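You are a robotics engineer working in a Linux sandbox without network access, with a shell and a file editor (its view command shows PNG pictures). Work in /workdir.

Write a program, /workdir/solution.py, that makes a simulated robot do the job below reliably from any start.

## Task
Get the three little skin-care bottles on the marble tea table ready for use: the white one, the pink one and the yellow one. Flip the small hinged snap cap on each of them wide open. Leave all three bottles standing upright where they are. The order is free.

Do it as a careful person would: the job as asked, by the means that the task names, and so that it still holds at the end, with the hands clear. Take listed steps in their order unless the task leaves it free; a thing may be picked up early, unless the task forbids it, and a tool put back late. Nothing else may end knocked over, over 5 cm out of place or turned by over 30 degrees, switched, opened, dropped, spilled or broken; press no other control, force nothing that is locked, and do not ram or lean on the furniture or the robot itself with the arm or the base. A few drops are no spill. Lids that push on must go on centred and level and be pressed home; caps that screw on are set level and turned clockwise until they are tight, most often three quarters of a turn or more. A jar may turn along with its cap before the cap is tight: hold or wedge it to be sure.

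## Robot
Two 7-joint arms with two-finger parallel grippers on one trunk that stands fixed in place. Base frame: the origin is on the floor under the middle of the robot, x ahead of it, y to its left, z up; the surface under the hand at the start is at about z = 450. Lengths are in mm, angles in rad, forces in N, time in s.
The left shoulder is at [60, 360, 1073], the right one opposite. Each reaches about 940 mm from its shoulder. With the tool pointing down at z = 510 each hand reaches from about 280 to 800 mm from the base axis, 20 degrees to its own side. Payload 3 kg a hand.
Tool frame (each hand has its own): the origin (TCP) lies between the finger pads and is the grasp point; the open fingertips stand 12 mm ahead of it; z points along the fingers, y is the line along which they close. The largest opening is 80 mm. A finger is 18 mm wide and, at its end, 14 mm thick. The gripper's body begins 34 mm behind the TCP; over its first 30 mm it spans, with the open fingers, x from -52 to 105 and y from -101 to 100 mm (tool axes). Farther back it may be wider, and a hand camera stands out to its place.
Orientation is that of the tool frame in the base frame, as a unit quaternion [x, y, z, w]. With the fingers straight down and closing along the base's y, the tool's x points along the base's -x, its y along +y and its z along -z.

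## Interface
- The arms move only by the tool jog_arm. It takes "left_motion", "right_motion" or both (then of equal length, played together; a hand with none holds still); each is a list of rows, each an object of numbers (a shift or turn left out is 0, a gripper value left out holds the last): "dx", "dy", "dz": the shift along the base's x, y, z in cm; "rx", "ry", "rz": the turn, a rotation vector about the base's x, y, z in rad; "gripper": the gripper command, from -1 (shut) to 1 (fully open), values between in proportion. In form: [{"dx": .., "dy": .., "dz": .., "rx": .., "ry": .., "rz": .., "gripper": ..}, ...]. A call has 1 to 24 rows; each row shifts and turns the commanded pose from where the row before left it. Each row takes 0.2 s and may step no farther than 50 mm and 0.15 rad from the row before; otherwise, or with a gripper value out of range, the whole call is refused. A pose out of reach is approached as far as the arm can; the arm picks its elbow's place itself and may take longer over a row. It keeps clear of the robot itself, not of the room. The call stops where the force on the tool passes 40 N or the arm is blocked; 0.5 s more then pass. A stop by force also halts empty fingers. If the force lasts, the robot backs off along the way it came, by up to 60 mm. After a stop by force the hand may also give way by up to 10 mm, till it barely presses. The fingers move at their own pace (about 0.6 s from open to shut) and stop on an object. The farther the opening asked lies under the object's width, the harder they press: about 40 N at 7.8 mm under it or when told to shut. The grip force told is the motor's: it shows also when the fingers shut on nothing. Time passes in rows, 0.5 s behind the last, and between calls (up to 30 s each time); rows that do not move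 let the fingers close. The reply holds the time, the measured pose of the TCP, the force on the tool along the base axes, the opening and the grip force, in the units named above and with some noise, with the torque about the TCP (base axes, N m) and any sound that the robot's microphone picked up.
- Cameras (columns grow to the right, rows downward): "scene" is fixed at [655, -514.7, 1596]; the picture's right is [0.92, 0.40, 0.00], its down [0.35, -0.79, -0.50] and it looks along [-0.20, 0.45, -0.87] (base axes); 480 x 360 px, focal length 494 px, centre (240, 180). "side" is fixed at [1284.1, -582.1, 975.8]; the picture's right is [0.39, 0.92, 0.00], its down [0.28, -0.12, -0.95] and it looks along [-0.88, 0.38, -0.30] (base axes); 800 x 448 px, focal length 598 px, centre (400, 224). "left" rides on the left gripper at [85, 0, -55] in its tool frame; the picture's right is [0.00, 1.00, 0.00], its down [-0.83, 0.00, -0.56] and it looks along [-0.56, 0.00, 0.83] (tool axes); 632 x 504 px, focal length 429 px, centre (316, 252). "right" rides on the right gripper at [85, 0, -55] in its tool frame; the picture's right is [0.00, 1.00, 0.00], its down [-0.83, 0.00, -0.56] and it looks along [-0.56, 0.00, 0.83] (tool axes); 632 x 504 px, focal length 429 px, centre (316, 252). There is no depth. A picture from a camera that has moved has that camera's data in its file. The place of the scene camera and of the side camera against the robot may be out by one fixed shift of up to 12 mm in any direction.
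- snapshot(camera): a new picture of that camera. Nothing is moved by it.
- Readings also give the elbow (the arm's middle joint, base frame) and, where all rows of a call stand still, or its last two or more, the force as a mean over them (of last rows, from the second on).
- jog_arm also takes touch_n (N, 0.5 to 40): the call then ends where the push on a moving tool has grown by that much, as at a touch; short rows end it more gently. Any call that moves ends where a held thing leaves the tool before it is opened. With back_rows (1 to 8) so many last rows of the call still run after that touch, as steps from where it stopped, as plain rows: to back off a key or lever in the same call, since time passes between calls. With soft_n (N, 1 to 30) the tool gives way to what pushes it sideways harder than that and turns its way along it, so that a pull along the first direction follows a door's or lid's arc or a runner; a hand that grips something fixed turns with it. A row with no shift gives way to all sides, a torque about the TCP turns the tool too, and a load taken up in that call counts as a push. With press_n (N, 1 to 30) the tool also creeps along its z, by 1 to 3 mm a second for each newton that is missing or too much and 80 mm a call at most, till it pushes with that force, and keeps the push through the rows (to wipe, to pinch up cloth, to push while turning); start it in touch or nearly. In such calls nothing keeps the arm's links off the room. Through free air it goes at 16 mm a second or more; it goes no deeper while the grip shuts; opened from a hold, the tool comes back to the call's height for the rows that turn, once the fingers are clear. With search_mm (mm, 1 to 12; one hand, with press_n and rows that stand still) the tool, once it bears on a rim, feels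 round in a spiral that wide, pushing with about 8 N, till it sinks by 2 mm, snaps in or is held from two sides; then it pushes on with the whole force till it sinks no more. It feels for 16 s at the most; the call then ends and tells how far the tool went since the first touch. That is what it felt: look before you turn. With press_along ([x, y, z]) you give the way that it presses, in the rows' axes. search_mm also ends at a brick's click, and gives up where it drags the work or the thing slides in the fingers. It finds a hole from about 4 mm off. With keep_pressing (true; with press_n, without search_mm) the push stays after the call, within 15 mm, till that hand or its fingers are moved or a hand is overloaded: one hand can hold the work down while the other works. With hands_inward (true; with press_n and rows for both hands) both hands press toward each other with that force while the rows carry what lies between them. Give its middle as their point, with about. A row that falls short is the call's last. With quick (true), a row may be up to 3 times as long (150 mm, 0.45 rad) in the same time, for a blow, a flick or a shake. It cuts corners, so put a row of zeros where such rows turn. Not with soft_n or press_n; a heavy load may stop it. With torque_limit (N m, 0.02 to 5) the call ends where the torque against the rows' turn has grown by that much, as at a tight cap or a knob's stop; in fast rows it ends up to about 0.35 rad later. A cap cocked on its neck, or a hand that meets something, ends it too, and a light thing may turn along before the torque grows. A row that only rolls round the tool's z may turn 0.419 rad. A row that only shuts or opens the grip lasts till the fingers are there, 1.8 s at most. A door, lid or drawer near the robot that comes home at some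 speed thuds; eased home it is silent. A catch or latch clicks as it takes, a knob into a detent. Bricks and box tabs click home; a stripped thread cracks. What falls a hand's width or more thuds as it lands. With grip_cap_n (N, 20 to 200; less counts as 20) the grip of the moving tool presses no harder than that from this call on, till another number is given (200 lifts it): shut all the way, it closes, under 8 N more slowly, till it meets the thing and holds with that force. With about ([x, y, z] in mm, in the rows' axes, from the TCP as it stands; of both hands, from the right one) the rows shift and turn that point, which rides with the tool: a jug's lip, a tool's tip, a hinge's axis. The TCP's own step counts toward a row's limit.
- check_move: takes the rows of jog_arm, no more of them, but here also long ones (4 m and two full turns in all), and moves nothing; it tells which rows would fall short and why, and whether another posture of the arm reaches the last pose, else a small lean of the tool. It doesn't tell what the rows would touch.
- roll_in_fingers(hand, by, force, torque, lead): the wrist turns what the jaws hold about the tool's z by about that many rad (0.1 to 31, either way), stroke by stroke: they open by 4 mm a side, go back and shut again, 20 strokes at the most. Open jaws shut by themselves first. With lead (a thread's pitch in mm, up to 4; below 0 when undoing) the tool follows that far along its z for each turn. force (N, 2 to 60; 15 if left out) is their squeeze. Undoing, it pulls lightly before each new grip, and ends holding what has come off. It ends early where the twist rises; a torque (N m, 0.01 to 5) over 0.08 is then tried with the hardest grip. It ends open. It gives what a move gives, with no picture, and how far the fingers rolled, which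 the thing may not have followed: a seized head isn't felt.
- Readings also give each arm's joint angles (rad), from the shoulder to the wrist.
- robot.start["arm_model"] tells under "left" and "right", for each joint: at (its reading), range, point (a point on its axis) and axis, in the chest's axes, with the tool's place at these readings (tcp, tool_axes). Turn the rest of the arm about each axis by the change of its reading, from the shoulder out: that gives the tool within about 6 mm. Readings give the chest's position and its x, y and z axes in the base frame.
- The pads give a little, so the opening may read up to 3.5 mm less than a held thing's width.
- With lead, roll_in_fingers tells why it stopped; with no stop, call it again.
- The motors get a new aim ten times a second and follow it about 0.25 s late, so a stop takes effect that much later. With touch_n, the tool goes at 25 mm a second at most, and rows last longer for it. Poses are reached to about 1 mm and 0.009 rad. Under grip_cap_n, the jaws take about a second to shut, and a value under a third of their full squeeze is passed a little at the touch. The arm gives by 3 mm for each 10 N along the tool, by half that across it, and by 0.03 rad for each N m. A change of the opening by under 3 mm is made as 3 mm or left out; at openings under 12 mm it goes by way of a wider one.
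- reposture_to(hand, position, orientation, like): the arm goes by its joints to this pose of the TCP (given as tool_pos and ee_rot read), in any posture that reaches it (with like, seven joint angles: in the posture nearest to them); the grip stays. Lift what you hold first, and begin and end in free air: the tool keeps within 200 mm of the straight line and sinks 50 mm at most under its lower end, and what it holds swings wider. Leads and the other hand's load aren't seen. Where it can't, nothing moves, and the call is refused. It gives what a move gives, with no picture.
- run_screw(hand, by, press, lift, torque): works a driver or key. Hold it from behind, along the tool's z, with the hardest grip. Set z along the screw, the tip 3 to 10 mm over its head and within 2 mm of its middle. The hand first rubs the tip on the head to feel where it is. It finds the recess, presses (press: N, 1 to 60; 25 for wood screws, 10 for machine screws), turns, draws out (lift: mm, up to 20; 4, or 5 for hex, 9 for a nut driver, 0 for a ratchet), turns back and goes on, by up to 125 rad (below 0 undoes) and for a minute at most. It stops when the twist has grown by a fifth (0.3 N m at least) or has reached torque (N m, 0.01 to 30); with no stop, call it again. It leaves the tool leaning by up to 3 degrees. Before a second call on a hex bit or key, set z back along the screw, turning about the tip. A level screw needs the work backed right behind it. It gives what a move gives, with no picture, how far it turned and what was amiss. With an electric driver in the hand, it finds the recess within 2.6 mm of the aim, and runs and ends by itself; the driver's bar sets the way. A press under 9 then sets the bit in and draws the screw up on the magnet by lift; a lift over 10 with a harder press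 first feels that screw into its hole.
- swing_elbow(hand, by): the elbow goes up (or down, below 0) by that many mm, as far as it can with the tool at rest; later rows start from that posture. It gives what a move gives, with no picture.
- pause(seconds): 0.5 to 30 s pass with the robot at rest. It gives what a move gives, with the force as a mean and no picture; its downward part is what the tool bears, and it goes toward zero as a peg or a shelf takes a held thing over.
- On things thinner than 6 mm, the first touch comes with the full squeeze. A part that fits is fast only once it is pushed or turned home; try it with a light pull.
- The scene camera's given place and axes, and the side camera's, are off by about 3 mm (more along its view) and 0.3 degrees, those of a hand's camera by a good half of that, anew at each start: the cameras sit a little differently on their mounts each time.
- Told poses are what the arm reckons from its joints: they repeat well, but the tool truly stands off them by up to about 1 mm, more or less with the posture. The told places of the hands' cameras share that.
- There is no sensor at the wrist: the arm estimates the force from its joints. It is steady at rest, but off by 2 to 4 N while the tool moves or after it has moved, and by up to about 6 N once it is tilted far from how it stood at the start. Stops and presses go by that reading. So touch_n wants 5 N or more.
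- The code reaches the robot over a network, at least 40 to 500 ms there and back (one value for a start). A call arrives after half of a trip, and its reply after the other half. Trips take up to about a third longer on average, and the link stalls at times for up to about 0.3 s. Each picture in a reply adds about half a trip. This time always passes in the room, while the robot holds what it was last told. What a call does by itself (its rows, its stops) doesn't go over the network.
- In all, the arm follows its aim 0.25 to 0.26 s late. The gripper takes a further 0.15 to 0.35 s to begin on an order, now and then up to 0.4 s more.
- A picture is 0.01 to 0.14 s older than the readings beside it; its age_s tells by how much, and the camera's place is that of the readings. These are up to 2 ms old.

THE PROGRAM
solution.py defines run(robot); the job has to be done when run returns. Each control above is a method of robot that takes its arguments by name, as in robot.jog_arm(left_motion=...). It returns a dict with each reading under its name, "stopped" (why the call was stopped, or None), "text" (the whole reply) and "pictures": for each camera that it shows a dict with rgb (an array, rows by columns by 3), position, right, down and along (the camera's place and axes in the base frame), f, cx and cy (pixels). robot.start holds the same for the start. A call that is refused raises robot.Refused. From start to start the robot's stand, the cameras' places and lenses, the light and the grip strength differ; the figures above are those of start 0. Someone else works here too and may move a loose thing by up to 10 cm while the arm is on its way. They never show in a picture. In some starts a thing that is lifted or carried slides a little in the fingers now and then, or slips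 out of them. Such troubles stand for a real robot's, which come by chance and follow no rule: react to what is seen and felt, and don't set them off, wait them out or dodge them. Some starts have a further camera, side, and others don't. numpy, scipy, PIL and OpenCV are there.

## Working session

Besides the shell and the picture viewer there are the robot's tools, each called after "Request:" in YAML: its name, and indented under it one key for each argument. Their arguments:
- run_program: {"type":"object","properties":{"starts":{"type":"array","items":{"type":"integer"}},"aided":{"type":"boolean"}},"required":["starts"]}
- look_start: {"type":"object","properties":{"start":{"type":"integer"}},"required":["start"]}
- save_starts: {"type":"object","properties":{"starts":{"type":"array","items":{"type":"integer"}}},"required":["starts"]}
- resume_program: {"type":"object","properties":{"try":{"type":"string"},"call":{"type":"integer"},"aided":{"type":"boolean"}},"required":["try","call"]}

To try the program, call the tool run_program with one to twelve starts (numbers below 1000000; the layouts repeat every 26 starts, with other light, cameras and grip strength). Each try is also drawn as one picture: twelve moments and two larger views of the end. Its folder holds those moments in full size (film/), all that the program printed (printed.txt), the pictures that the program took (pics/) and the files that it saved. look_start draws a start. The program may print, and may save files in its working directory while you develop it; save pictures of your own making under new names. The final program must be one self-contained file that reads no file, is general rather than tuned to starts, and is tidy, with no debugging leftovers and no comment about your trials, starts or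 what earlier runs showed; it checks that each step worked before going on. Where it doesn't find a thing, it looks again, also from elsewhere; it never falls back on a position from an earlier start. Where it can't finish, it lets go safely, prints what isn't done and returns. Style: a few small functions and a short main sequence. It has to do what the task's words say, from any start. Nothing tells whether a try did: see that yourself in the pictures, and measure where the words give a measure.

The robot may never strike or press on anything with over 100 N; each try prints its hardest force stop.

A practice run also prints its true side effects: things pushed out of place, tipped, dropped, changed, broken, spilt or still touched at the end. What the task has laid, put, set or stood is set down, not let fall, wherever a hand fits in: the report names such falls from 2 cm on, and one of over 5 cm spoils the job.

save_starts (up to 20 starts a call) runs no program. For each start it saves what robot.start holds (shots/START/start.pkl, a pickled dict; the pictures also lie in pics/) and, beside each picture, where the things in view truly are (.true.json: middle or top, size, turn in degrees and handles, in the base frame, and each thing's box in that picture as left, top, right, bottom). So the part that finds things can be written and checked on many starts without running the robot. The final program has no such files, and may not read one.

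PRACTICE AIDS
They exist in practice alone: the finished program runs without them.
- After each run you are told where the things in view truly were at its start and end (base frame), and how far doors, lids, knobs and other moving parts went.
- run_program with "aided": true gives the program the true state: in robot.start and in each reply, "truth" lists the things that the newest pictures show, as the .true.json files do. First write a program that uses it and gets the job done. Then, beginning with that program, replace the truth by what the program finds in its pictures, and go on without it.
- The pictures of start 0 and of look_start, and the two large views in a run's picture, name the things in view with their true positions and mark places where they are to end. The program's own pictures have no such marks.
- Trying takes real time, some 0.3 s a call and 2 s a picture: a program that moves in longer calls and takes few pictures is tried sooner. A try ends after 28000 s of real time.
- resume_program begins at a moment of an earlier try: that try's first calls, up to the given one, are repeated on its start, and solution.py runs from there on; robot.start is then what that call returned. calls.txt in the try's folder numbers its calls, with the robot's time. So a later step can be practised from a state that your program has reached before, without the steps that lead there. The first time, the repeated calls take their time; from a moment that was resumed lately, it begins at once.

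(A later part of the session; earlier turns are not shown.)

View /workdir/runs/030_start139/film.png

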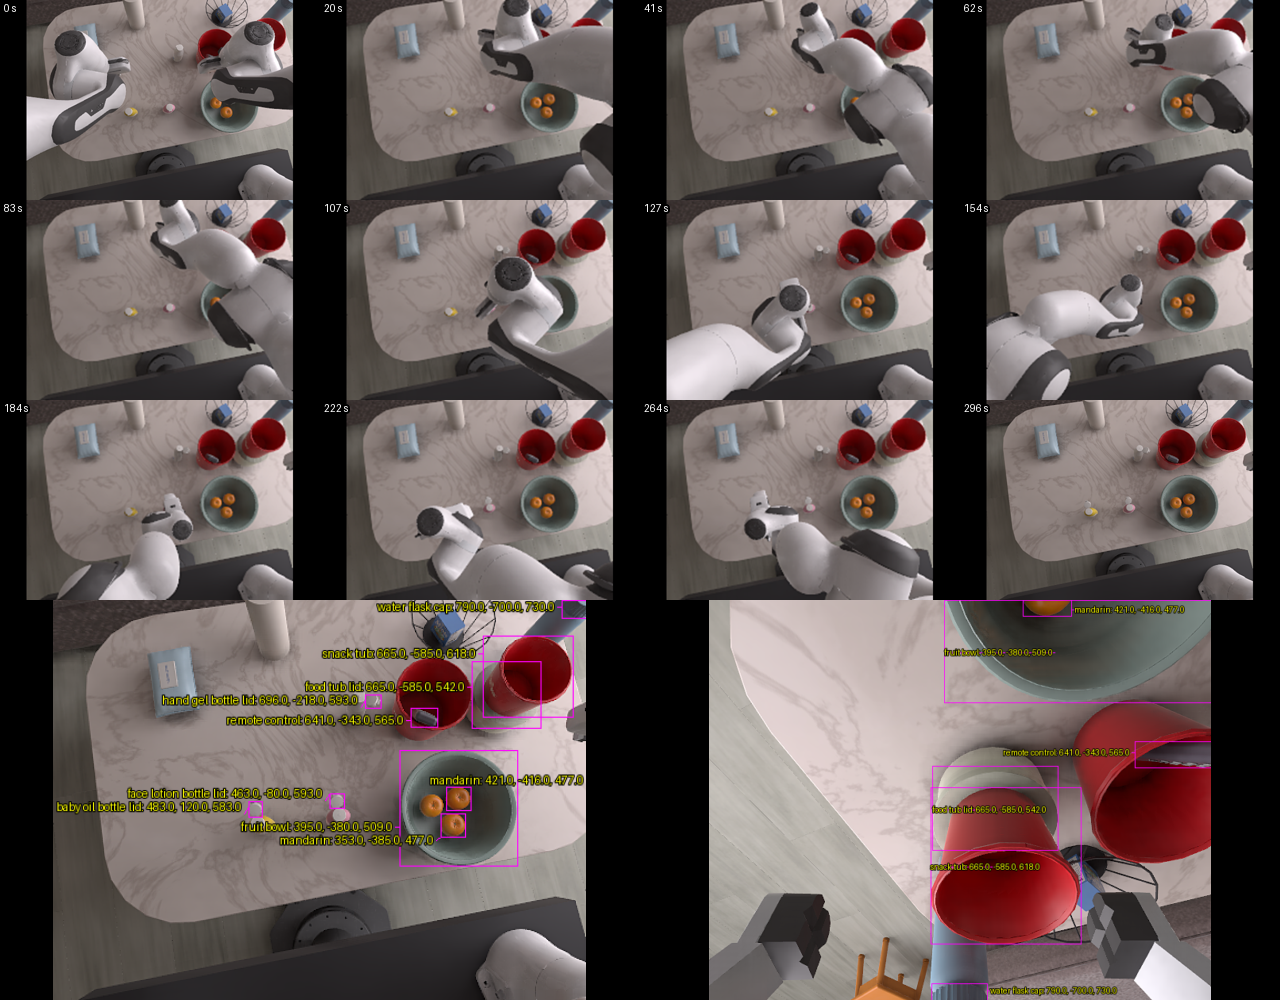

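Request:
run_program:
  starts: [2140,3141,4142,5143,6144,7145,8146,9147,10148,11149,12150,13151]

```text
start 2140: the program ran to its end; ended at 262 s after 153 calls; force stops 0; side effects: none; picture: runs/031_start2140/film.png
truly, at the start (base frame, mm): hand gel bottle lid middle [715.0, -139.0, 593.0], turned to -0.0 degrees (shut 0.0, open 150.0); face lotion bottle lid middle [429.0, -30.0, 593.0], turned to -0.0 degrees (shut 0.0, open 150.0); baby oil bottle lid middle [449.0, 170.0, 583.0], turned to -0.0 degrees (shut 0.0, open 150.0); water flask cap middle [790.0, -650.0, 730.0], turned 145.0 degrees; baby oil bottle middle [450.0, 170.0, 514.0], turned -90.0 degrees; snack tub middle [665.0, -535.0, 618.0], turned 145.0 degrees; water flask middle [790.0, -650.0, 597.0], turned 145.0 degrees; food tub lid middle [665.0, -535.0, 542.0], turned 145.0 degrees; wipes pack middle [900.0, 350.0, 487.0], turned 180.0 degrees; food tub middle [665.0, -535.0, 497.0], turned 145.0 degrees; face lotion bottle middle [430.0, -30.0, 519.0], turned -90.0 degrees; kitchen roll middle [970.0, 50.0, 580.0], turned -180.0 degrees
truly, at the end (base frame, mm): hand gel bottle lid middle [697.0, -166.0, 593.0], turned to 150.0 degrees (shut 0.0, open 150.0); face lotion bottle lid middle [464.0, -30.0, 593.0], turned to 150.0 degrees (shut 0.0, open 150.0); baby oil bottle lid middle [484.0, 170.0, 583.0], turned to 150.0 degrees (shut 0.0, open 150.0); snack tub middle [665.0, -535.0, 618.0], turned 145.0 degrees; water flask cap middle [790.0, -650.0, 730.0], turned 145.0 degrees; food tub lid middle [665.0, -535.0, 542.0], turned 145.0 degrees; fruit bowl middle [395.0, -330.0, 509.0], turned 145.0 degrees; mandarin middle [421.0, -366.0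, 477.0], turned -130.0 degrees; remote control middle [641.0, -293.0, 565.0], turned 145.0 degrees
truly, parts that move: hand gel bottle lid turns from 0 (shut) to 150 (open) degrees: -0 at the start, -0 to 150 on the way, 150 at the end; face lotion bottle lid turns from 0 (shut) to 150 (open) degrees: -0 at the start, -0 to 150 on the way, 150 at the end; baby oil bottle lid turns from 0 (shut) to 150 (open) degrees: -0 at the start, -0 to 150 on the way, 150 at the end
white bottle: right hand to [ 704. -140.]
  the lid stands at 0 degrees
  the lid stands at 31 degrees
  the lid stands at 65 degrees
  the lid stands at 150 degrees
pink bottle: left hand to [431. -31.]
  the lid stands at 0 degrees
  the lid stands at 23 degrees
  the lid stands at 74 degrees
  the lid stands at 150 degrees
yellow bottle: right hand to [452. 171.]
  the lid stands at 0 degrees
  the lid stands at 32 degrees
  the lid stands at 69 degrees
  the lid stands at 150 degrees
All three caps are wide open.

start 3141: the program ran to its end; ended at 261 s after 159 calls; force stops 0; side effects: none; picture: runs/031_start3141/film.png
truly, at the start (base frame, mm): hand gel bottle lid middle [715.0, -140.0, 593.0], turned to -0.0 degrees (shut 0.0, open 150.0); face lotion bottle lid middle [429.0, -30.0, 593.0], turned to -0.0 degrees (shut 0.0, open 150.0); baby oil bottle lid middle [449.0, 170.0, 583.0], turned to -0.0 degrees (shut 0.0, open 150.0); remote control middle [641.0, -293.0, 565.0], turned 145.0 degrees; baby oil bottle middle [450.0, 170.0, 514.0], turned -90.0 degrees; fruit bowl middle [395.0, -330.0, 509.0], turned 145.0 degrees; mandarin middle [415.0, -290.0, 477.0], turned -80.0 degrees; snack tub middle [680.0, -320.0, 530.0], turned 145.0 degrees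; mandarin middle [421.0, -366.0, 477.0], turned -130.0 degrees; mandarin middle [353.0, -335.0, 477.0], turned 180.0 degrees; snack tub middle [665.0, -535.0, 618.0], turned 145.0 degrees; hand gel bottle middle [715.0, -140.0, 519.0], turned 145.0 degrees; face lotion bottle middle [430.0, -30.0, 519.0], turned -90.0 degrees; food tub lid middle [665.0, -535.0, 542.0], turned 145.0 degrees; wipes pack middle [900.0, 350.0, 487.0], turned 180.0 degrees; food tub middle [665.0, -535.0, 497.0], turned 145.0 degrees
truly, at the end (base frame, mm): hand gel bottle lid middle [698.0, -164.0, 593.0], turned to 150.0 degrees (shut 0.0, open 150.0); face lotion bottle lid middle [463.0, -30.0, 593.0], turned to 149.6 degrees (shut 0.0, open 150.0); baby oil bottle lid middle [484.0, 170.0, 583.0], turned to 150.0 degrees (shut 0.0, open 150.0); snack tub middle [665.0, -535.0, 618.0], turned 145.0 degrees; water flask cap middle [790.0, -650.0, 730.0], turned 145.0 degrees; food tub lid middle [665.0, -535.0, 542.0], turned 145.0 degrees; fruit bowl middle [395.0, -330.0, 509.0], turned 145.0 degrees; mandarin middle [421.0, -366.0, 477.0], turned -130.0 degrees; remote control middle [641.0, -293.0, 565.0], turned 145.0 degrees
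truly, parts that move: hand gel bottle lid turns from 0 (shut) to 150 (open) degrees: -0 at the start, -0 to 150 on the way, 150 at the end; face lotion bottle lid turns from 0 (shut) to 150 (open) degrees: -0 at the start, -0 to 149.6 on the way, 149.6 at the end; baby oil bottle lid turns from 0 (shut) to 150 (open) degrees: -0 at the start, -0 to 150 on the way, 150 at the end
white bottle: right hand to [ 702. -142.]
  the lid stands at 0 degrees
  the lid stands at 22 degrees
  the lid stands at 63 degrees
  the lid stands at 150 degrees
pink bottle: left hand to [427. -32.]
  the lid stands at 0 degrees
  the lid stands at 33 degrees
  the lid stands at 70 degrees
  the lid stands at 150 degrees
yellow bottle: right hand to [447. 168.]
  the lid stands at 0 degrees
  the lid stands at 23 degrees
  the lid stands at 67 degrees
  the lid stands at 150 degrees
All three caps are wide open.

start 4142: the program ran to its end; ended at 250 s after 151 calls; force stops 0; side effects: none; picture: runs/031_start4142/film.png
truly, at the start (base frame, mm): hand gel bottle lid middle [715.0, -140.0, 593.0], turned to -0.0 degrees (shut 0.0, open 150.0); face lotion bottle lid middle [429.0, -30.0, 593.0], turned to -0.0 degrees (shut 0.0, open 150.0); baby oil bottle lid middle [449.0, 170.0, 583.0], turned to -0.0 degrees (shut 0.0, open 150.0); remote control middle [641.0, -293.0, 565.0], turned 145.0 degrees; snack tub middle [680.0, -320.0, 530.0], turned 145.0 degrees; hand gel bottle middle [715.0, -140.0, 519.0], turned 145.0 degrees; baby oil bottle middle [450.0, 170.0, 514.0], turned -90.0 degrees; mandarin middle [415.0, -290.0, 477.0], turned -80.0 degrees; face lotion bottle middle [430.0, -30.0, 519.0], turned -90.0 degrees; fruit bowl middle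 [395.0, -330.0, 509.0], turned 145.0 degrees; snack tub middle [665.0, -535.0, 618.0], turned 145.0 degrees; mandarin middle [421.0, -366.0, 477.0], turned -130.0 degrees; food tub lid middle [665.0, -535.0, 542.0], turned 145.0 degrees; mandarin middle [353.0, -335.0, 477.0], turned 180.0 degrees; food tub middle [665.0, -535.0, 497.0], turned 145.0 degrees
truly, at the end (base frame, mm): hand gel bottle lid middle [696.0, -168.0, 593.0], turned to 150.0 degrees (shut 0.0, open 150.0); face lotion bottle lid middle [464.0, -29.0, 593.0], turned to 150.0 degrees (shut 0.0, open 150.0); baby oil bottle lid middle [483.0, 170.0, 583.0], turned to 150.0 degrees (shut 0.0, open 150.0); snack tub middle [665.0, -535.0, 618.0], turned 145.0 degrees; water flask cap middle [790.0, -650.0, 730.0], turned 145.0 degrees; food tub lid middle [665.0, -535.0, 542.0], turned 145.0 degrees; fruit bowl middle [395.0, -330.0, 509.0], turned 145.0 degrees; mandarin middle [421.0, -366.0, 477.0], turned -130.0 degrees; remote control middle [641.0, -293.0, 565.0], turned 145.0 degrees
truly, parts that move: hand gel bottle lid turns from 0 (shut) to 150 (open) degrees: -0 at the start, -0 to 150 on the way, 150 at the end; face lotion bottle lid turns from 0 (shut) to 150 (open) degrees: -0 at the start, -0 to 150 on the way, 150 at the end; baby oil bottle lid turns from 0 (shut) to 150 (open) degrees: -0 at the start, -0 to 150 on the way, 150 at the end
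white bottle: right hand to [ 703. -140.]
  the lid stands at 0 degrees
  the lid stands at 46 degrees
  the lid stands at 67 degrees
  the lid stands at 149 degrees
pink bottle: left hand to [431. -31.]
  the lid stands at 0 degrees
  the lid stands at 36 degrees
  the lid stands at 74 degrees
  the lid stands at 150 degrees
yellow bottle: right hand to [452. 171.]
  the lid stands at 0 degrees
  the lid stands at 31 degrees
  the lid stands at 69 degrees
  the lid stands at 149 degrees
All three caps are wide open.

start 5143: the program ran to its end; ended at 283 s after 162 calls; force stops 1, the hardest at 40 N; side effects: none; picture: runs/031_start5143/film.png
truly, at the start (base frame, mm): hand gel bottle lid middle [715.0, -139.0, 593.0], turned to -0.0 degrees (shut 0.0, open 150.0); face lotion bottle lid middle [429.0, -30.0, 593.0], turned to -0.0 degrees (shut 0.0, open 150.0); baby oil bottle lid middle [449.0, 170.0, 583.0], turned to -0.0 degrees (shut 0.0, open 150.0); remote control middle [641.0, -293.0, 565.0], turned 145.0 degrees; fruit bowl middle [395.0, -330.0, 509.0], turned 145.0 degrees; mandarin middle [415.0, -290.0, 477.0], turned -80.0 degrees; face lotion bottle middle [430.0, -30.0, 519.0], turned -90.0 degrees; snack tub middle [680.0, -320.0, 530.0], turned 145.0 degrees; mandarin middle [421.0, -366.0, 477.0], turned -130.0 degrees; mandarin middle [353.0, -335.0, 477.0], turned -180.0 degrees; hand gel bottle middle [715.0, -140.0, 519.0], turned 145.0 degrees; baby oil bottle middle [450.0, 170.0, 514.0], turned -90.0 degrees; snack tub middle [665.0, -535.0, 618.0], turned 145.0 degrees; food tub lid middle [665.0, -535.0, 542.0], turned 145.0 degrees; wipes pack middle [900.0, 350.0, 487.0], turned 180.0 degrees
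truly, at the end (base frame, mm): hand gel bottle lid middle [696.0, -167.0, 593.0], turned to 150.0 degrees (shut 0.0, open 150.0); face lotion bottle lid middle [464.0, -30.0, 593.0], turned to 150.0 degrees (shut 0.0, open 150.0); baby oil bottle lid middle [483.0, 170.0, 583.0], turned to 148.5 degrees (shut 0.0, open 150.0); snack tub middle [665.0, -535.0, 618.0], turned 145.0 degrees; water flask cap middle [790.0, -650.0, 730.0], turned 145.0 degrees; food tub lid middle [665.0, -535.0, 542.0], turned 145.0 degrees; fruit bowl middle [395.0, -330.0, 509.0], turned 145.0 degrees; mandarin middle [421.0, -366.0, 477.0], turned -130.0 degrees; remote control middle [641.0, -293.0, 565.0], turned 145.0 degrees
truly, parts that move: hand gel bottle lid turns from 0 (shut) to 150 (open) degrees: -0 at the start, -0 to 150 on the way, 150 at the end; face lotion bottle lid turns from 0 (shut) to 150 (open) degrees: -0 at the start, -0 to 150 on the way, 150 at the end; baby oil bottle lid turns from 0 (shut) to 150 (open) degrees: -0 at the start, -0 to 148.5 on the way, 148.5 at the end
white bottle: right hand to [ 701. -140.]
  the lid stands at 0 degrees
  the lid stands at 28 degrees
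  the lid stands at 66 degrees
  the lid stands at 150 degrees
pink bottle: left hand to [430. -30.]
  the lid stands at 0 degrees
  stopped in row 9 (left hand): the force on the tool passed its limit at 40 N (the readings are from after the stop); the commanded pose is now the measured one
pink bottle: right hand to [430. -30.]
  the lid stands at 39 degrees
  the lid stands at 65 degrees
  the lid stands at 150 degrees
yellow bottle: right hand to [451. 170.]
  the lid stands at 0 degrees
  the lid stands at 17 degrees
  the lid stands at 65 degrees
  the lid stands at 148 degrees
All three caps are wide open.

start 6144: the program ran to its end; ended at 261 s after 161 calls; force stops 0; side effects: none; picture: runs/031_start6144/film.png
truly, at the start (base frame, mm): hand gel bottle lid middle [715.0, -139.0, 593.0], turned to -0.0 degrees (shut 0.0, open 150.0); face lotion bottle lid middle [429.0, -30.0, 593.0], turned to -0.0 degrees (shut 0.0, open 150.0); baby oil bottle lid middle [449.0, 170.0, 583.0], turned to -0.0 degrees (shut 0.0, open 150.0); remote control middle [641.0, -293.0, 565.0], turned 145.0 degrees; baby oil bottle middle [450.0, 170.0, 514.0], turned -90.0 degrees; fruit bowl middle [395.0, -330.0, 509.0], turned 145.0 degrees; face lotion bottle middle [430.0, -30.0, 519.0], turned -90.0 degrees; mandarin middle [415.0, -290.0, 477.0], turned -80.0 degrees; snack tub middle [680.0, -320.0, 530.0], turned 145.0 degrees; hand gel bottle middle [715.0, -140.0, 519.0], turned 145.0 degrees; mandarin middle [421.0, -366.0, 477.0], turned -130.0 degrees; mandarin middle [353.0, -335.0, 477.0], turned -180.0 degrees; snack tub middle [665.0, -535.0, 618.0], turned 145.0 degrees; wipes pack middle [900.0, 350.0, 487.0], turned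 180.0 degrees
truly, at the end (base frame, mm): hand gel bottle lid middle [696.0, -168.0, 593.0], turned to 150.0 degrees (shut 0.0, open 150.0); face lotion bottle lid middle [463.0, -30.0, 594.0], turned to 147.1 degrees (shut 0.0, open 150.0); baby oil bottle lid middle [484.0, 170.0, 583.0], turned to 150.0 degrees (shut 0.0, open 150.0); snack tub middle [665.0, -535.0, 618.0], turned 145.0 degrees; water flask cap middle [790.0, -650.0, 730.0], turned 145.0 degrees; food tub lid middle [665.0, -535.0, 542.0], turned 145.0 degrees; fruit bowl middle [395.0, -330.0, 509.0], turned 145.0 degrees; mandarin middle [421.0, -366.0, 477.0], turned -130.0 degrees; remote control middle [641.0, -293.0, 565.0], turned 145.0 degrees
truly, parts that move: hand gel bottle lid turns from 0 (shut) to 150 (open) degrees: -0 at the start, -0 to 150 on the way, 150 at the end; face lotion bottle lid turns from 0 (shut) to 150 (open) degrees: -0 at the start, -0 to 147.1 on the way, 147.1 at the end; baby oil bottle lid turns from 0 (shut) to 150 (open) degrees: -0 at the start, -0 to 150 on the way, 150 at the end
white bottle: right hand to [ 702. -143.]
  the lid stands at 0 degrees
  the lid stands at 19 degrees
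  the lid stands at 76 degrees
  the lid stands at 150 degrees
pink bottle: left hand to [430. -34.]
  the lid stands at 0 degrees
  the lid stands at 24 degrees
  the lid stands at 46 degrees
  the lid stands at 66 degrees
  the lid stands at 148 degrees
yellow bottle: right hand to [451. 166.]
  the lid stands at 0 degrees
  the lid stands at 18 degrees
  the lid stands at 69 degrees
  the lid stands at 150 degrees
All three caps are wide open.

start 7145: the program ran to its end; ended at 284 s after 150 calls; force stops 0; side effects: none; picture: runs/031_start7145/film.png
truly, at the start (base frame, mm): hand gel bottle lid middle [715.0, -139.0, 593.0], turned to -0.0 degrees (shut 0.0, open 150.0); face lotion bottle lid middle [429.0, -30.0, 593.0], turned to -0.0 degrees (shut 0.0, open 150.0); baby oil bottle lid middle [449.0, 170.0, 583.0], turned to -0.0 degrees (shut 0.0, open 150.0); remote control middle [641.0, -293.0, 565.0], turned 145.0 degrees; snack tub middle [680.0, -320.0, 530.0], turned 145.0 degrees; baby oil bottle middle [450.0, 170.0, 514.0], turned -90.0 degrees; hand gel bottle middle [715.0, -140.0, 519.0], turned 145.0 degrees; snack tub middle [665.0, -535.0, 618.0], turned 145.0 degrees; food tub lid middle [665.0, -535.0, 542.0], turned 145.0 degrees; face lotion bottle middle [430.0, -30.0, 519.0], turned -90.0 degrees; fruit bowl middle [395.0, -330.0, 509.0], turned 145.0 degrees; mandarin middle [415.0, -290.0, 477.0], turned -80.0 degrees; mandarin middle [421.0, -366.0, 477.0], turned -130.0 degrees; water flask cap middle [790.0, -650.0, 730.0], turned 145.0 degrees
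truly, at the end (base frame, mm): hand gel bottle lid middle [696.0, -167.0, 593.0], turned to 150.0 degrees (shut 0.0, open 150.0); face lotion bottle lid middle [463.0, -30.0, 594.0], turned to 145.0 degrees (shut 0.0, open 150.0); baby oil bottle lid middle [484.0, 169.0, 583.0], turned to 150.0 degrees (shut 0.0, open 150.0); snack tub middle [665.0, -535.0, 618.0], turned 145.0 degrees; water flask cap middle [790.0, -650.0, 730.0], turned 145.0 degrees; food tub lid middle [665.0, -535.0, 542.0], turned 145.0 degrees; fruit bowl middle [395.0, -330.0, 509.0], turned 145.0 degrees; mandarin middle [421.0, -366.0, 477.0], turned -130.0 degrees; remote control middle [641.0, -293.0, 565.0], turned 145.0 degrees
truly, parts that move: hand gel bottle lid turns from 0 (shut) to 150 (open) degrees: -0 at the start, -0 to 150 on the way, 150 at the end; face lotion bottle lid turns from 0 (shut) to 150 (open) degrees: -0 at the start, -0 to 145 on the way, 145 at the end; baby oil bottle lid turns from 0 (shut) to 150 (open) degrees: -0 at the start, -0 to 150 on the way, 150 at the end
white bottle: right hand to [ 706. -143.]
  the lid stands at 0 degrees
  the lid stands at 21 degrees
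  the lid stands at 67 degrees
  the lid stands at 149 degrees
pink bottle: left hand to [431. -32.]
  the lid stands at 0 degrees
  the lid stands at 45 degrees
  the lid stands at 61 degrees
  the lid stands at 145 degrees
yellow bottle: right hand to [453. 169.]
  the lid stands at 0 degrees
  the lid stands at 30 degrees
  the lid stands at 69 degrees
  the lid stands at 149 degrees
All three caps are wide open.

start 8146: the program ran to its end; ended at 283 s after 152 calls; force stops 0; side effects: none; picture: runs/031_start8146/film.png
truly, at the start (base frame, mm): hand gel bottle lid middle [715.0, -139.0, 593.0], turned to -0.0 degrees (shut 0.0, open 150.0); face lotion bottle lid middle [429.0, -30.0, 593.0], turned to -0.0 degrees (shut 0.0, open 150.0); baby oil bottle lid middle [449.0, 170.0, 583.0], turned to -0.0 degrees (shut 0.0, open 150.0); remote control middle [641.0, -293.0, 565.0], turned 145.0 degrees; baby oil bottle middle [450.0, 170.0, 514.0], turned -90.0 degrees; snack tub middle [680.0, -320.0, 530.0], turned 145.0 degrees; hand gel bottle middle [715.0, -140.0, 519.0], turned 145.0 degrees; snack tub middle [665.0, -535.0, 618.0], turned 145.0 degrees; fruit bowl middle [395.0, -330.0, 509.0], turned 145.0 degrees; mandarin middle [415.0, -290.0, 477.0], turned -80.0 degrees; face lotion bottle middle [430.0, -30.0, 519.0], turned -90.0 degrees; wipes pack middle [900.0, 350.0, 487.0], turned 180.0 degrees; mandarin middle [421.0, -366.0, 477.0], turned -130.0 degrees; food tub lid middle [665.0, -535.0, 542.0], turned 145.0 degrees; mandarin middle [353.0, -335.0, 477.0], turned -180.0 degrees; kitchen roll middle [970.0, 50.0, 580.0], turned -180.0 degrees
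truly, at the end (base frame, mm): hand gel bottle lid middle [697.0, -165.0, 593.0], turned to 150.0 degrees (shut 0.0, open 150.0); face lotion bottle lid middle [464.0, -30.0, 594.0], turned to 146.7 degrees (shut 0.0, open 150.0); baby oil bottle lid middle [483.0, 170.0, 583.0], turned to 150.0 degrees (shut 0.0, open 150.0); snack tub middle [665.0, -535.0, 618.0], turned 145.0 degrees; water flask cap middle [790.0, -650.0, 730.0], turned 145.0 degrees; food tub lid middle [665.0, -535.0, 542.0], turned 145.0 degrees; fruit bowl middle [395.0, -330.0, 509.0], turned 145.0 degrees; mandarin middle [421.0, -366.0, 477.0], turned -130.0 degrees; remote control middle [641.0, -293.0, 565.0], turned 145.0 degrees
truly, parts that move: hand gel bottle lid turns from 0 (shut) to 150 (open) degrees: -0 at the start, -0 to 150 on the way, 150 at the end; face lotion bottle lid turns from 0 (shut) to 150 (open) degrees: -0 at the start, -0 to 146.7 on the way, 146.7 at the end; baby oil bottle lid turns from 0 (shut) to 150 (open) degrees: -0 at the start, -0 to 150 on the way, 150 at the end
white bottle: right hand to [ 701. -138.]
  the lid stands at 0 degrees
  the lid stands at 18 degrees
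  the lid stands at 65 degrees
  the lid stands at 150 degrees
pink bottle: left hand to [427. -31.]
  the lid stands at 0 degrees
  the lid stands at 29 degrees
  the lid stands at 67 degrees
  the lid stands at 147 degrees
yellow bottle: right hand to [448. 170.]
  the lid stands at 0 degrees
  the lid stands at 43 degrees
  the lid stands at 62 degrees
  the lid stands at 149 degrees
All three caps are wide open.

start 9147: the program ran to its end; ended at 257 s after 150 calls; force stops 0; side effects: none; picture: runs/031_start9147/film.png
truly, at the start (base frame, mm): hand gel bottle lid middle [715.0, -139.0, 593.0], turned to -0.0 degrees (shut 0.0, open 150.0); face lotion bottle lid middle [429.0, -30.0, 593.0], turned to -0.0 degrees (shut 0.0, open 150.0); baby oil bottle lid middle [449.0, 170.0, 583.0], turned to -0.0 degrees (shut 0.0, open 150.0); remote control middle [641.0, -293.0, 565.0], turned 145.0 degrees; snack tub middle [680.0, -320.0, 530.0], turned 145.0 degrees; hand gel bottle middle [715.0, -140.0, 519.0], turned 145.0 degrees; baby oil bottle middle [450.0, 170.0, 514.0], turned -90.0 degrees; snack tub middle [665.0, -535.0, 618.0], turned 145.0 degrees; food tub lid middle [665.0, -535.0, 542.0], turned 145.0 degrees; fruit bowl middle [395.0, -330.0, 509.0], turned 145.0 degrees; mandarin middle [415.0, -290.0, 477.0], turned -80.0 degrees; face lotion bottle middle [430.0, -30.0, 519.0], turned -90.0 degrees; mandarin middle [421.0, -366.0, 477.0], turned -130.0 degrees; wipes pack middle [900.0, 350.0, 487.0], turned 180.0 degrees
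truly, at the end (base frame, mm): hand gel bottle lid middle [696.0, -168.0, 593.0], turned to 150.0 degrees (shut 0.0, open 150.0); face lotion bottle lid middle [463.0, -30.0, 593.0], turned to 149.3 degrees (shut 0.0, open 150.0); baby oil bottle lid middle [484.0, 170.0, 583.0], turned to 150.0 degrees (shut 0.0, open 150.0); snack tub middle [665.0, -535.0, 618.0], turned 145.0 degrees; water flask cap middle [790.0, -650.0, 730.0], turned 145.0 degrees; food tub lid middle [665.0, -535.0, 542.0], turned 145.0 degrees; fruit bowl middle [395.0, -330.0, 509.0], turned 145.0 degrees; mandarin middle [421.0, -366.0, 477.0], turned -130.0 degrees; remote control middle [641.0, -293.0, 565.0], turned 145.0 degrees
truly, parts that move: hand gel bottle lid turns from 0 (shut) to 150 (open) degrees: -0 at the start, -0 to 150 on the way, 150 at the end; face lotion bottle lid turns from 0 (shut) to 150 (open) degrees: -0 at the start, -0 to 149.3 on the way, 149.3 at the end; baby oil bottle lid turns from 0 (shut) to 150 (open) degrees: -0 at the start, -0 to 150 on the way, 150 at the end
white bottle: right hand to [ 701. -140.]
  the lid stands at 0 degrees
  the lid stands at 28 degrees
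  the lid stands at 65 degrees
  the lid stands at 150 degrees
pink bottle: left hand to [430. -33.]
  the lid stands at 0 degrees
  the lid stands at 30 degrees
  the lid stands at 68 degrees
  the lid stands at 150 degrees
yellow bottle: right hand to [452. 172.]
  the lid stands at 0 degrees
  the lid stands at 29 degrees
  the lid stands at 68 degrees
  the lid stands at 150 degrees
All three caps are wide open.

start 10148: the program ran to its end; ended at 339 s after 174 calls; force stops 0; side effects: none; picture: runs/031_start10148/film.png
truly, at the start (base frame, mm): hand gel bottle lid middle [715.0, -139.0, 593.0], turned to -0.0 degrees (shut 0.0, open 150.0); face lotion bottle lid middle [429.0, -30.0, 593.0], turned to -0.0 degrees (shut 0.0, open 150.0); baby oil bottle lid middle [449.0, 170.0, 583.0], turned to -0.0 degrees (shut 0.0, open 150.0); remote control middle [641.0, -293.0, 565.0], turned 145.0 degrees; snack tub middle [680.0, -320.0, 530.0], turned 145.0 degrees; hand gel bottle middle [715.0, -140.0, 519.0], turned 145.0 degrees; snack tub middle [665.0, -535.0, 618.0], turned 145.0 degrees; baby oil bottle middle [450.0, 170.0, 514.0], turned -90.0 degrees; food tub lid middle [665.0, -535.0, 542.0], turned 145.0 degrees; fruit bowl middle [395.0, -330.0, 509.0], turned 145.0 degrees; mandarin middle [415.0, -290.0, 477.0], turned -80.0 degrees; mandarin middle [421.0, -366.0, 477.0], turned -130.0 degrees; face lotion bottle middle [430.0, -30.0, 519.0], turned -90.0 degrees; food tub middle [665.0, -535.0, 497.0], turned 145.0 degrees; mandarin middle [353.0, -335.0, 477.0], turned -180.0 degrees; water flask cap middle [790.0, -650.0, 730.0], turned 145.0 degrees
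truly, at the end (base frame, mm): hand gel bottle lid middle [696.0, -168.0, 593.0], turned to 150.0 degrees (shut 0.0, open 150.0); face lotion bottle lid middle [462.0, -29.0, 593.0], turned to 150.0 degrees (shut 0.0, open 150.0); baby oil bottle lid middle [484.0, 170.0, 583.0], turned to 150.0 degrees (shut 0.0, open 150.0); snack tub middle [665.0, -535.0, 618.0], turned 145.0 degrees; water flask cap middle [790.0, -650.0, 730.0], turned 145.0 degrees; food tub lid middle [665.0, -535.0, 542.0], turned 145.0 degrees; fruit bowl middle [395.0, -330.0, 509.0], turned 145.0 degrees; mandarin middle [421.0, -366.0, 477.0], turned -130.0 degrees; remote control middle [641.0, -293.0, 565.0], turned 145.0 degrees
truly, parts that move: hand gel bottle lid turns from 0 (shut) to 150 (open) degrees: -0 at the start, -0 to 150 on the way, 150 at the end; face lotion bottle lid turns from 0 (shut) to 150 (open) degrees: -0 at the start, -0 to 150 on the way, 150 at the end; baby oil bottle lid turns from 0 (shut) to 150 (open) degrees: -0 at the start, -0 to 150 on the way, 150 at the end
white bottle: right hand to [ 709. -141.]
  the lid stands at 0 degrees
  the lid stands at 26 degrees
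  the lid stands at 75 degrees
  the lid stands at 150 degrees
pink bottle: left hand to [431. -33.]
  the lid stands at 0 degrees
  the fingers missed the lid
pink bottle: right hand to [431. -33.]
  the lid stands at 0 degrees
  the lid stands at 45 degrees
  the lid stands at 77 degrees
  the lid stands at 150 degrees
yellow bottle: right hand to [452. 170.]
  the lid stands at 0 degrees
  the lid stands at 24 degrees
  the lid stands at 77 degrees
  the lid stands at 150 degrees
All three caps are wide open.

start 11149: the program ran to its end; ended at 270 s after 153 calls; force stops 0; side effects: none; picture: runs/031_start11149/film.png
truly, at the start (base frame, mm): hand gel bottle lid middle [715.0, -139.0, 593.0], turned to -0.0 degrees (shut 0.0, open 150.0); face lotion bottle lid middle [429.0, -30.0, 593.0], turned to -0.0 degrees (shut 0.0, open 150.0); baby oil bottle lid middle [449.0, 170.0, 583.0], turned to -0.0 degrees (shut 0.0, open 150.0); remote control middle [641.0, -293.0, 565.0], turned 145.0 degrees; snack tub middle [680.0, -320.0, 530.0], turned 145.0 degrees; baby oil bottle middle [450.0, 170.0, 514.0], turned -90.0 degrees; hand gel bottle middle [715.0, -140.0, 519.0], turned 145.0 degrees; snack tub middle [665.0, -535.0, 618.0], turned 145.0 degrees; fruit bowl middle [395.0, -330.0, 509.0], turned 145.0 degrees; food tub lid middle [665.0, -535.0, 542.0], turned 145.0 degrees; mandarin middle [415.0, -290.0, 477.0], turned -80.0 degrees; mandarin middle [421.0, -366.0, 477.0], turned -130.0 degrees; wipes pack middle [900.0, 350.0, 487.0], turned 180.0 degrees; face lotion bottle middle [430.0, -30.0, 519.0], turned -90.0 degrees
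truly, at the end (base frame, mm): hand gel bottle lid middle [696.0, -168.0, 593.0], turned to 150.0 degrees (shut 0.0, open 150.0); face lotion bottle lid middle [463.0, -30.0, 594.0], turned to 147.6 degrees (shut 0.0, open 150.0); baby oil bottle lid middle [484.0, 170.0, 583.0], turned to 148.2 degrees (shut 0.0, open 150.0); snack tub middle [665.0, -535.0, 618.0], turned 145.0 degrees; water flask cap middle [790.0, -650.0, 730.0], turned 145.0 degrees; food tub lid middle [665.0, -535.0, 542.0], turned 145.0 degrees; fruit bowl middle [395.0, -330.0, 509.0], turned 145.0 degrees; mandarin middle [421.0, -366.0, 477.0], turned -130.0 degrees; remote control middle [641.0, -293.0, 565.0], turned 145.0 degrees
truly, parts that move: hand gel bottle lid turns from 0 (shut) to 150 (open) degrees: -0 at the start, -0 to 150 on the way, 150 at the end; face lotion bottle lid turns from 0 (shut) to 150 (open) degrees: -0 at the start, -0 to 147.6 on the way, 147.6 at the end; baby oil bottle lid turns from 0 (shut) to 150 (open) degrees: -0 at the start, -0 to 148.2 on the way, 148.2 at the end
white bottle: right hand to [ 703. -141.]
  the lid stands at 0 degrees
  the lid stands at 34 degrees
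  the lid stands at 65 degrees
  the lid stands at 150 degrees
pink bottle: left hand to [430. -32.]
  the lid stands at 0 degrees
  the lid stands at 25 degrees
  the lid stands at 69 degrees
  the lid stands at 147 degrees
yellow bottle: right hand to [452. 171.]
  the lid stands at 0 degrees
  the lid stands at 27 degrees
  the lid stands at 70 degrees
  the lid stands at 148 degrees
All three caps are wide open.

start 12150: the program ran to its end; ended at 260 s after 166 calls; force stops 0; side effects: none; picture: runs/031_start12150/film.png
truly, at the start (base frame, mm): hand gel bottle lid middle [715.0, -140.0, 593.0], turned to -0.0 degrees (shut 0.0, open 150.0); face lotion bottle lid middle [429.0, -30.0, 593.0], turned to -0.0 degrees (shut 0.0, open 150.0); baby oil bottle lid middle [449.0, 170.0, 583.0], turned to -0.0 degrees (shut 0.0, open 150.0); remote control middle [641.0, -293.0, 565.0], turned 145.0 degrees; baby oil bottle middle [450.0, 170.0, 514.0], turned -90.0 degrees; snack tub middle [680.0, -320.0, 530.0], turned 145.0 degrees; hand gel bottle middle [715.0, -140.0, 519.0], turned 145.0 degrees; fruit bowl middle [395.0, -330.0, 509.0], turned 145.0 degrees; mandarin middle [415.0, -290.0, 477.0], turned -80.0 degrees; face lotion bottle middle [430.0, -30.0, 519.0], turned -90.0 degrees; snack tub middle [665.0, -535.0, 618.0], turned 145.0 degrees; mandarin middle [421.0, -366.0, 477.0], turned -130.0 degrees; mandarin middle [353.0, -335.0, 477.0], turned 180.0 degrees
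truly, at the end (base frame, mm): hand gel bottle lid middle [696.0, -167.0, 593.0], turned to 150.0 degrees (shut 0.0, open 150.0); face lotion bottle lid middle [464.0, -31.0, 593.0], turned to 150.0 degrees (shut 0.0, open 150.0); baby oil bottle lid middle [484.0, 170.0, 585.0], turned to 144.6 degrees (shut 0.0, open 150.0); snack tub middle [665.0, -535.0, 618.0], turned 145.0 degrees; water flask cap middle [790.0, -650.0, 730.0], turned 145.0 degrees; food tub lid middle [665.0, -535.0, 542.0], turned 145.0 degrees; fruit bowl middle [395.0, -330.0, 509.0], turned 145.0 degrees; mandarin middle [421.0, -366.0, 477.0], turned -130.0 degrees; remote control middle [641.0, -293.0, 565.0], turned 145.0 degrees
truly, parts that move: hand gel bottle lid turns from 0 (shut) to 150 (open) degrees: -0 at the start, -0 to 150 on the way, 150 at the end; face lotion bottle lid turns from 0 (shut) to 150 (open) degrees: -0 at the start, -0 to 150 on the way, 150 at the end; baby oil bottle lid turns from 0 (shut) to 150 (open) degrees: -0 at the start, -0 to 144.6 on the way, 144.6 at the end
white bottle: right hand to [ 703. -142.]
  the lid stands at 0 degrees
  the lid stands at 21 degrees
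  the lid stands at 48 degrees
  the lid stands at 64 degrees
  the lid stands at 148 degrees
pink bottle: left hand to [428. -33.]
  the lid stands at 0 degrees
  the lid stands at 30 degrees
  the lid stands at 70 degrees
  the lid stands at 150 degrees
yellow bottle: right hand to [449. 168.]
  the lid stands at 0 degrees
  the lid stands at 28 degrees
  the lid stands at 52 degrees
  the lid stands at 144 degrees
All three caps are wide open.

start 13151: the program ran to its end; ended at 282 s after 150 calls; force stops 0; side effects: none; picture: runs/031_start13151/film.png
truly, at the start (base frame, mm): hand gel bottle lid middle [715.0, -139.0, 593.0], turned to -0.0 degrees (shut 0.0, open 150.0); face lotion bottle lid middle [429.0, -30.0, 593.0], turned to -0.0 degrees (shut 0.0, open 150.0); baby oil bottle lid middle [449.0, 170.0, 583.0], turned to -0.0 degrees (shut 0.0, open 150.0); remote control middle [641.0, -293.0, 565.0], turned 145.0 degrees; baby oil bottle middle [450.0, 170.0, 514.0], turned -90.0 degrees; hand gel bottle middle [715.0, -140.0, 519.0], turned 145.0 degrees; snack tub middle [680.0, -320.0, 530.0], turned 145.0 degrees; face lotion bottle middle [430.0, -30.0, 519.0], turned -90.0 degrees; fruit bowl middle [395.0, -330.0, 509.0], turned 145.0 degrees; mandarin middle [415.0, -290.0, 477.0], turned -80.0 degrees; mandarin middle [421.0, -366.0, 477.0], turned -130.0 degrees; snack tub middle [665.0, -535.0, 618.0], turned 145.0 degrees
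truly, at the end (base frame, mm): hand gel bottle lid middle [696.0, -167.0, 593.0], turned to 150.0 degrees (shut 0.0, open 150.0); face lotion bottle lid middle [463.0, -30.0, 594.0], turned to 146.7 degrees (shut 0.0, open 150.0); baby oil bottle lid middle [483.0, 170.0, 584.0], turned to 146.5 degrees (shut 0.0, open 150.0); snack tub middle [665.0, -535.0, 618.0], turned 145.0 degrees; water flask cap middle [790.0, -650.0, 730.0], turned 145.0 degrees; food tub lid middle [665.0, -535.0, 542.0], turned 145.0 degrees; fruit bowl middle [395.0, -330.0, 509.0], turned 145.0 degrees; mandarin middle [421.0, -366.0, 477.0], turned -130.0 degrees; remote control middle [641.0, -293.0, 565.0], turned 145.0 degrees
truly, parts that move: hand gel bottle lid turns from 0 (shut) to 150 (open) degrees: -0 at the start, -0 to 150 on the way, 150 at the end; face lotion bottle lid turns from 0 (shut) to 150 (open) degrees: -0 at the start, -0 to 146.7 on the way, 146.7 at the end; baby oil bottle lid turns from 0 (shut) to 150 (open) degrees: -0 at the start, -0 to 146.5 on the way, 146.5 at the end
white bottle: right hand to [ 703. -139.]
  the lid stands at 0 degrees
  the lid stands at 23 degrees
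  the lid stands at 64 degrees
  the lid stands at 150 degrees
pink bottle: left hand to [426. -31.]
  the lid stands at 0 degrees
  the lid stands at 40 degrees
  the lid stands at 67 degrees
  the lid stands at 147 degrees
yellow bottle: right hand to [447. 172.]
  the lid stands at 0 degrees
  the lid stands at 24 degrees
  the lid stands at 64 degrees
  the lid stands at 146 degrees
All three caps are wide open.
```

```bash
cd /workdir && cmp solution.py sol_v5.py && echo same && python3 -m py_compile solution.py && wc -l solution.py && grep -nE "open\(|pickle|truth|imwrite|\.save\(|np\.load" solution.py; echo done
```

```text
same
578 solution.py
done
```

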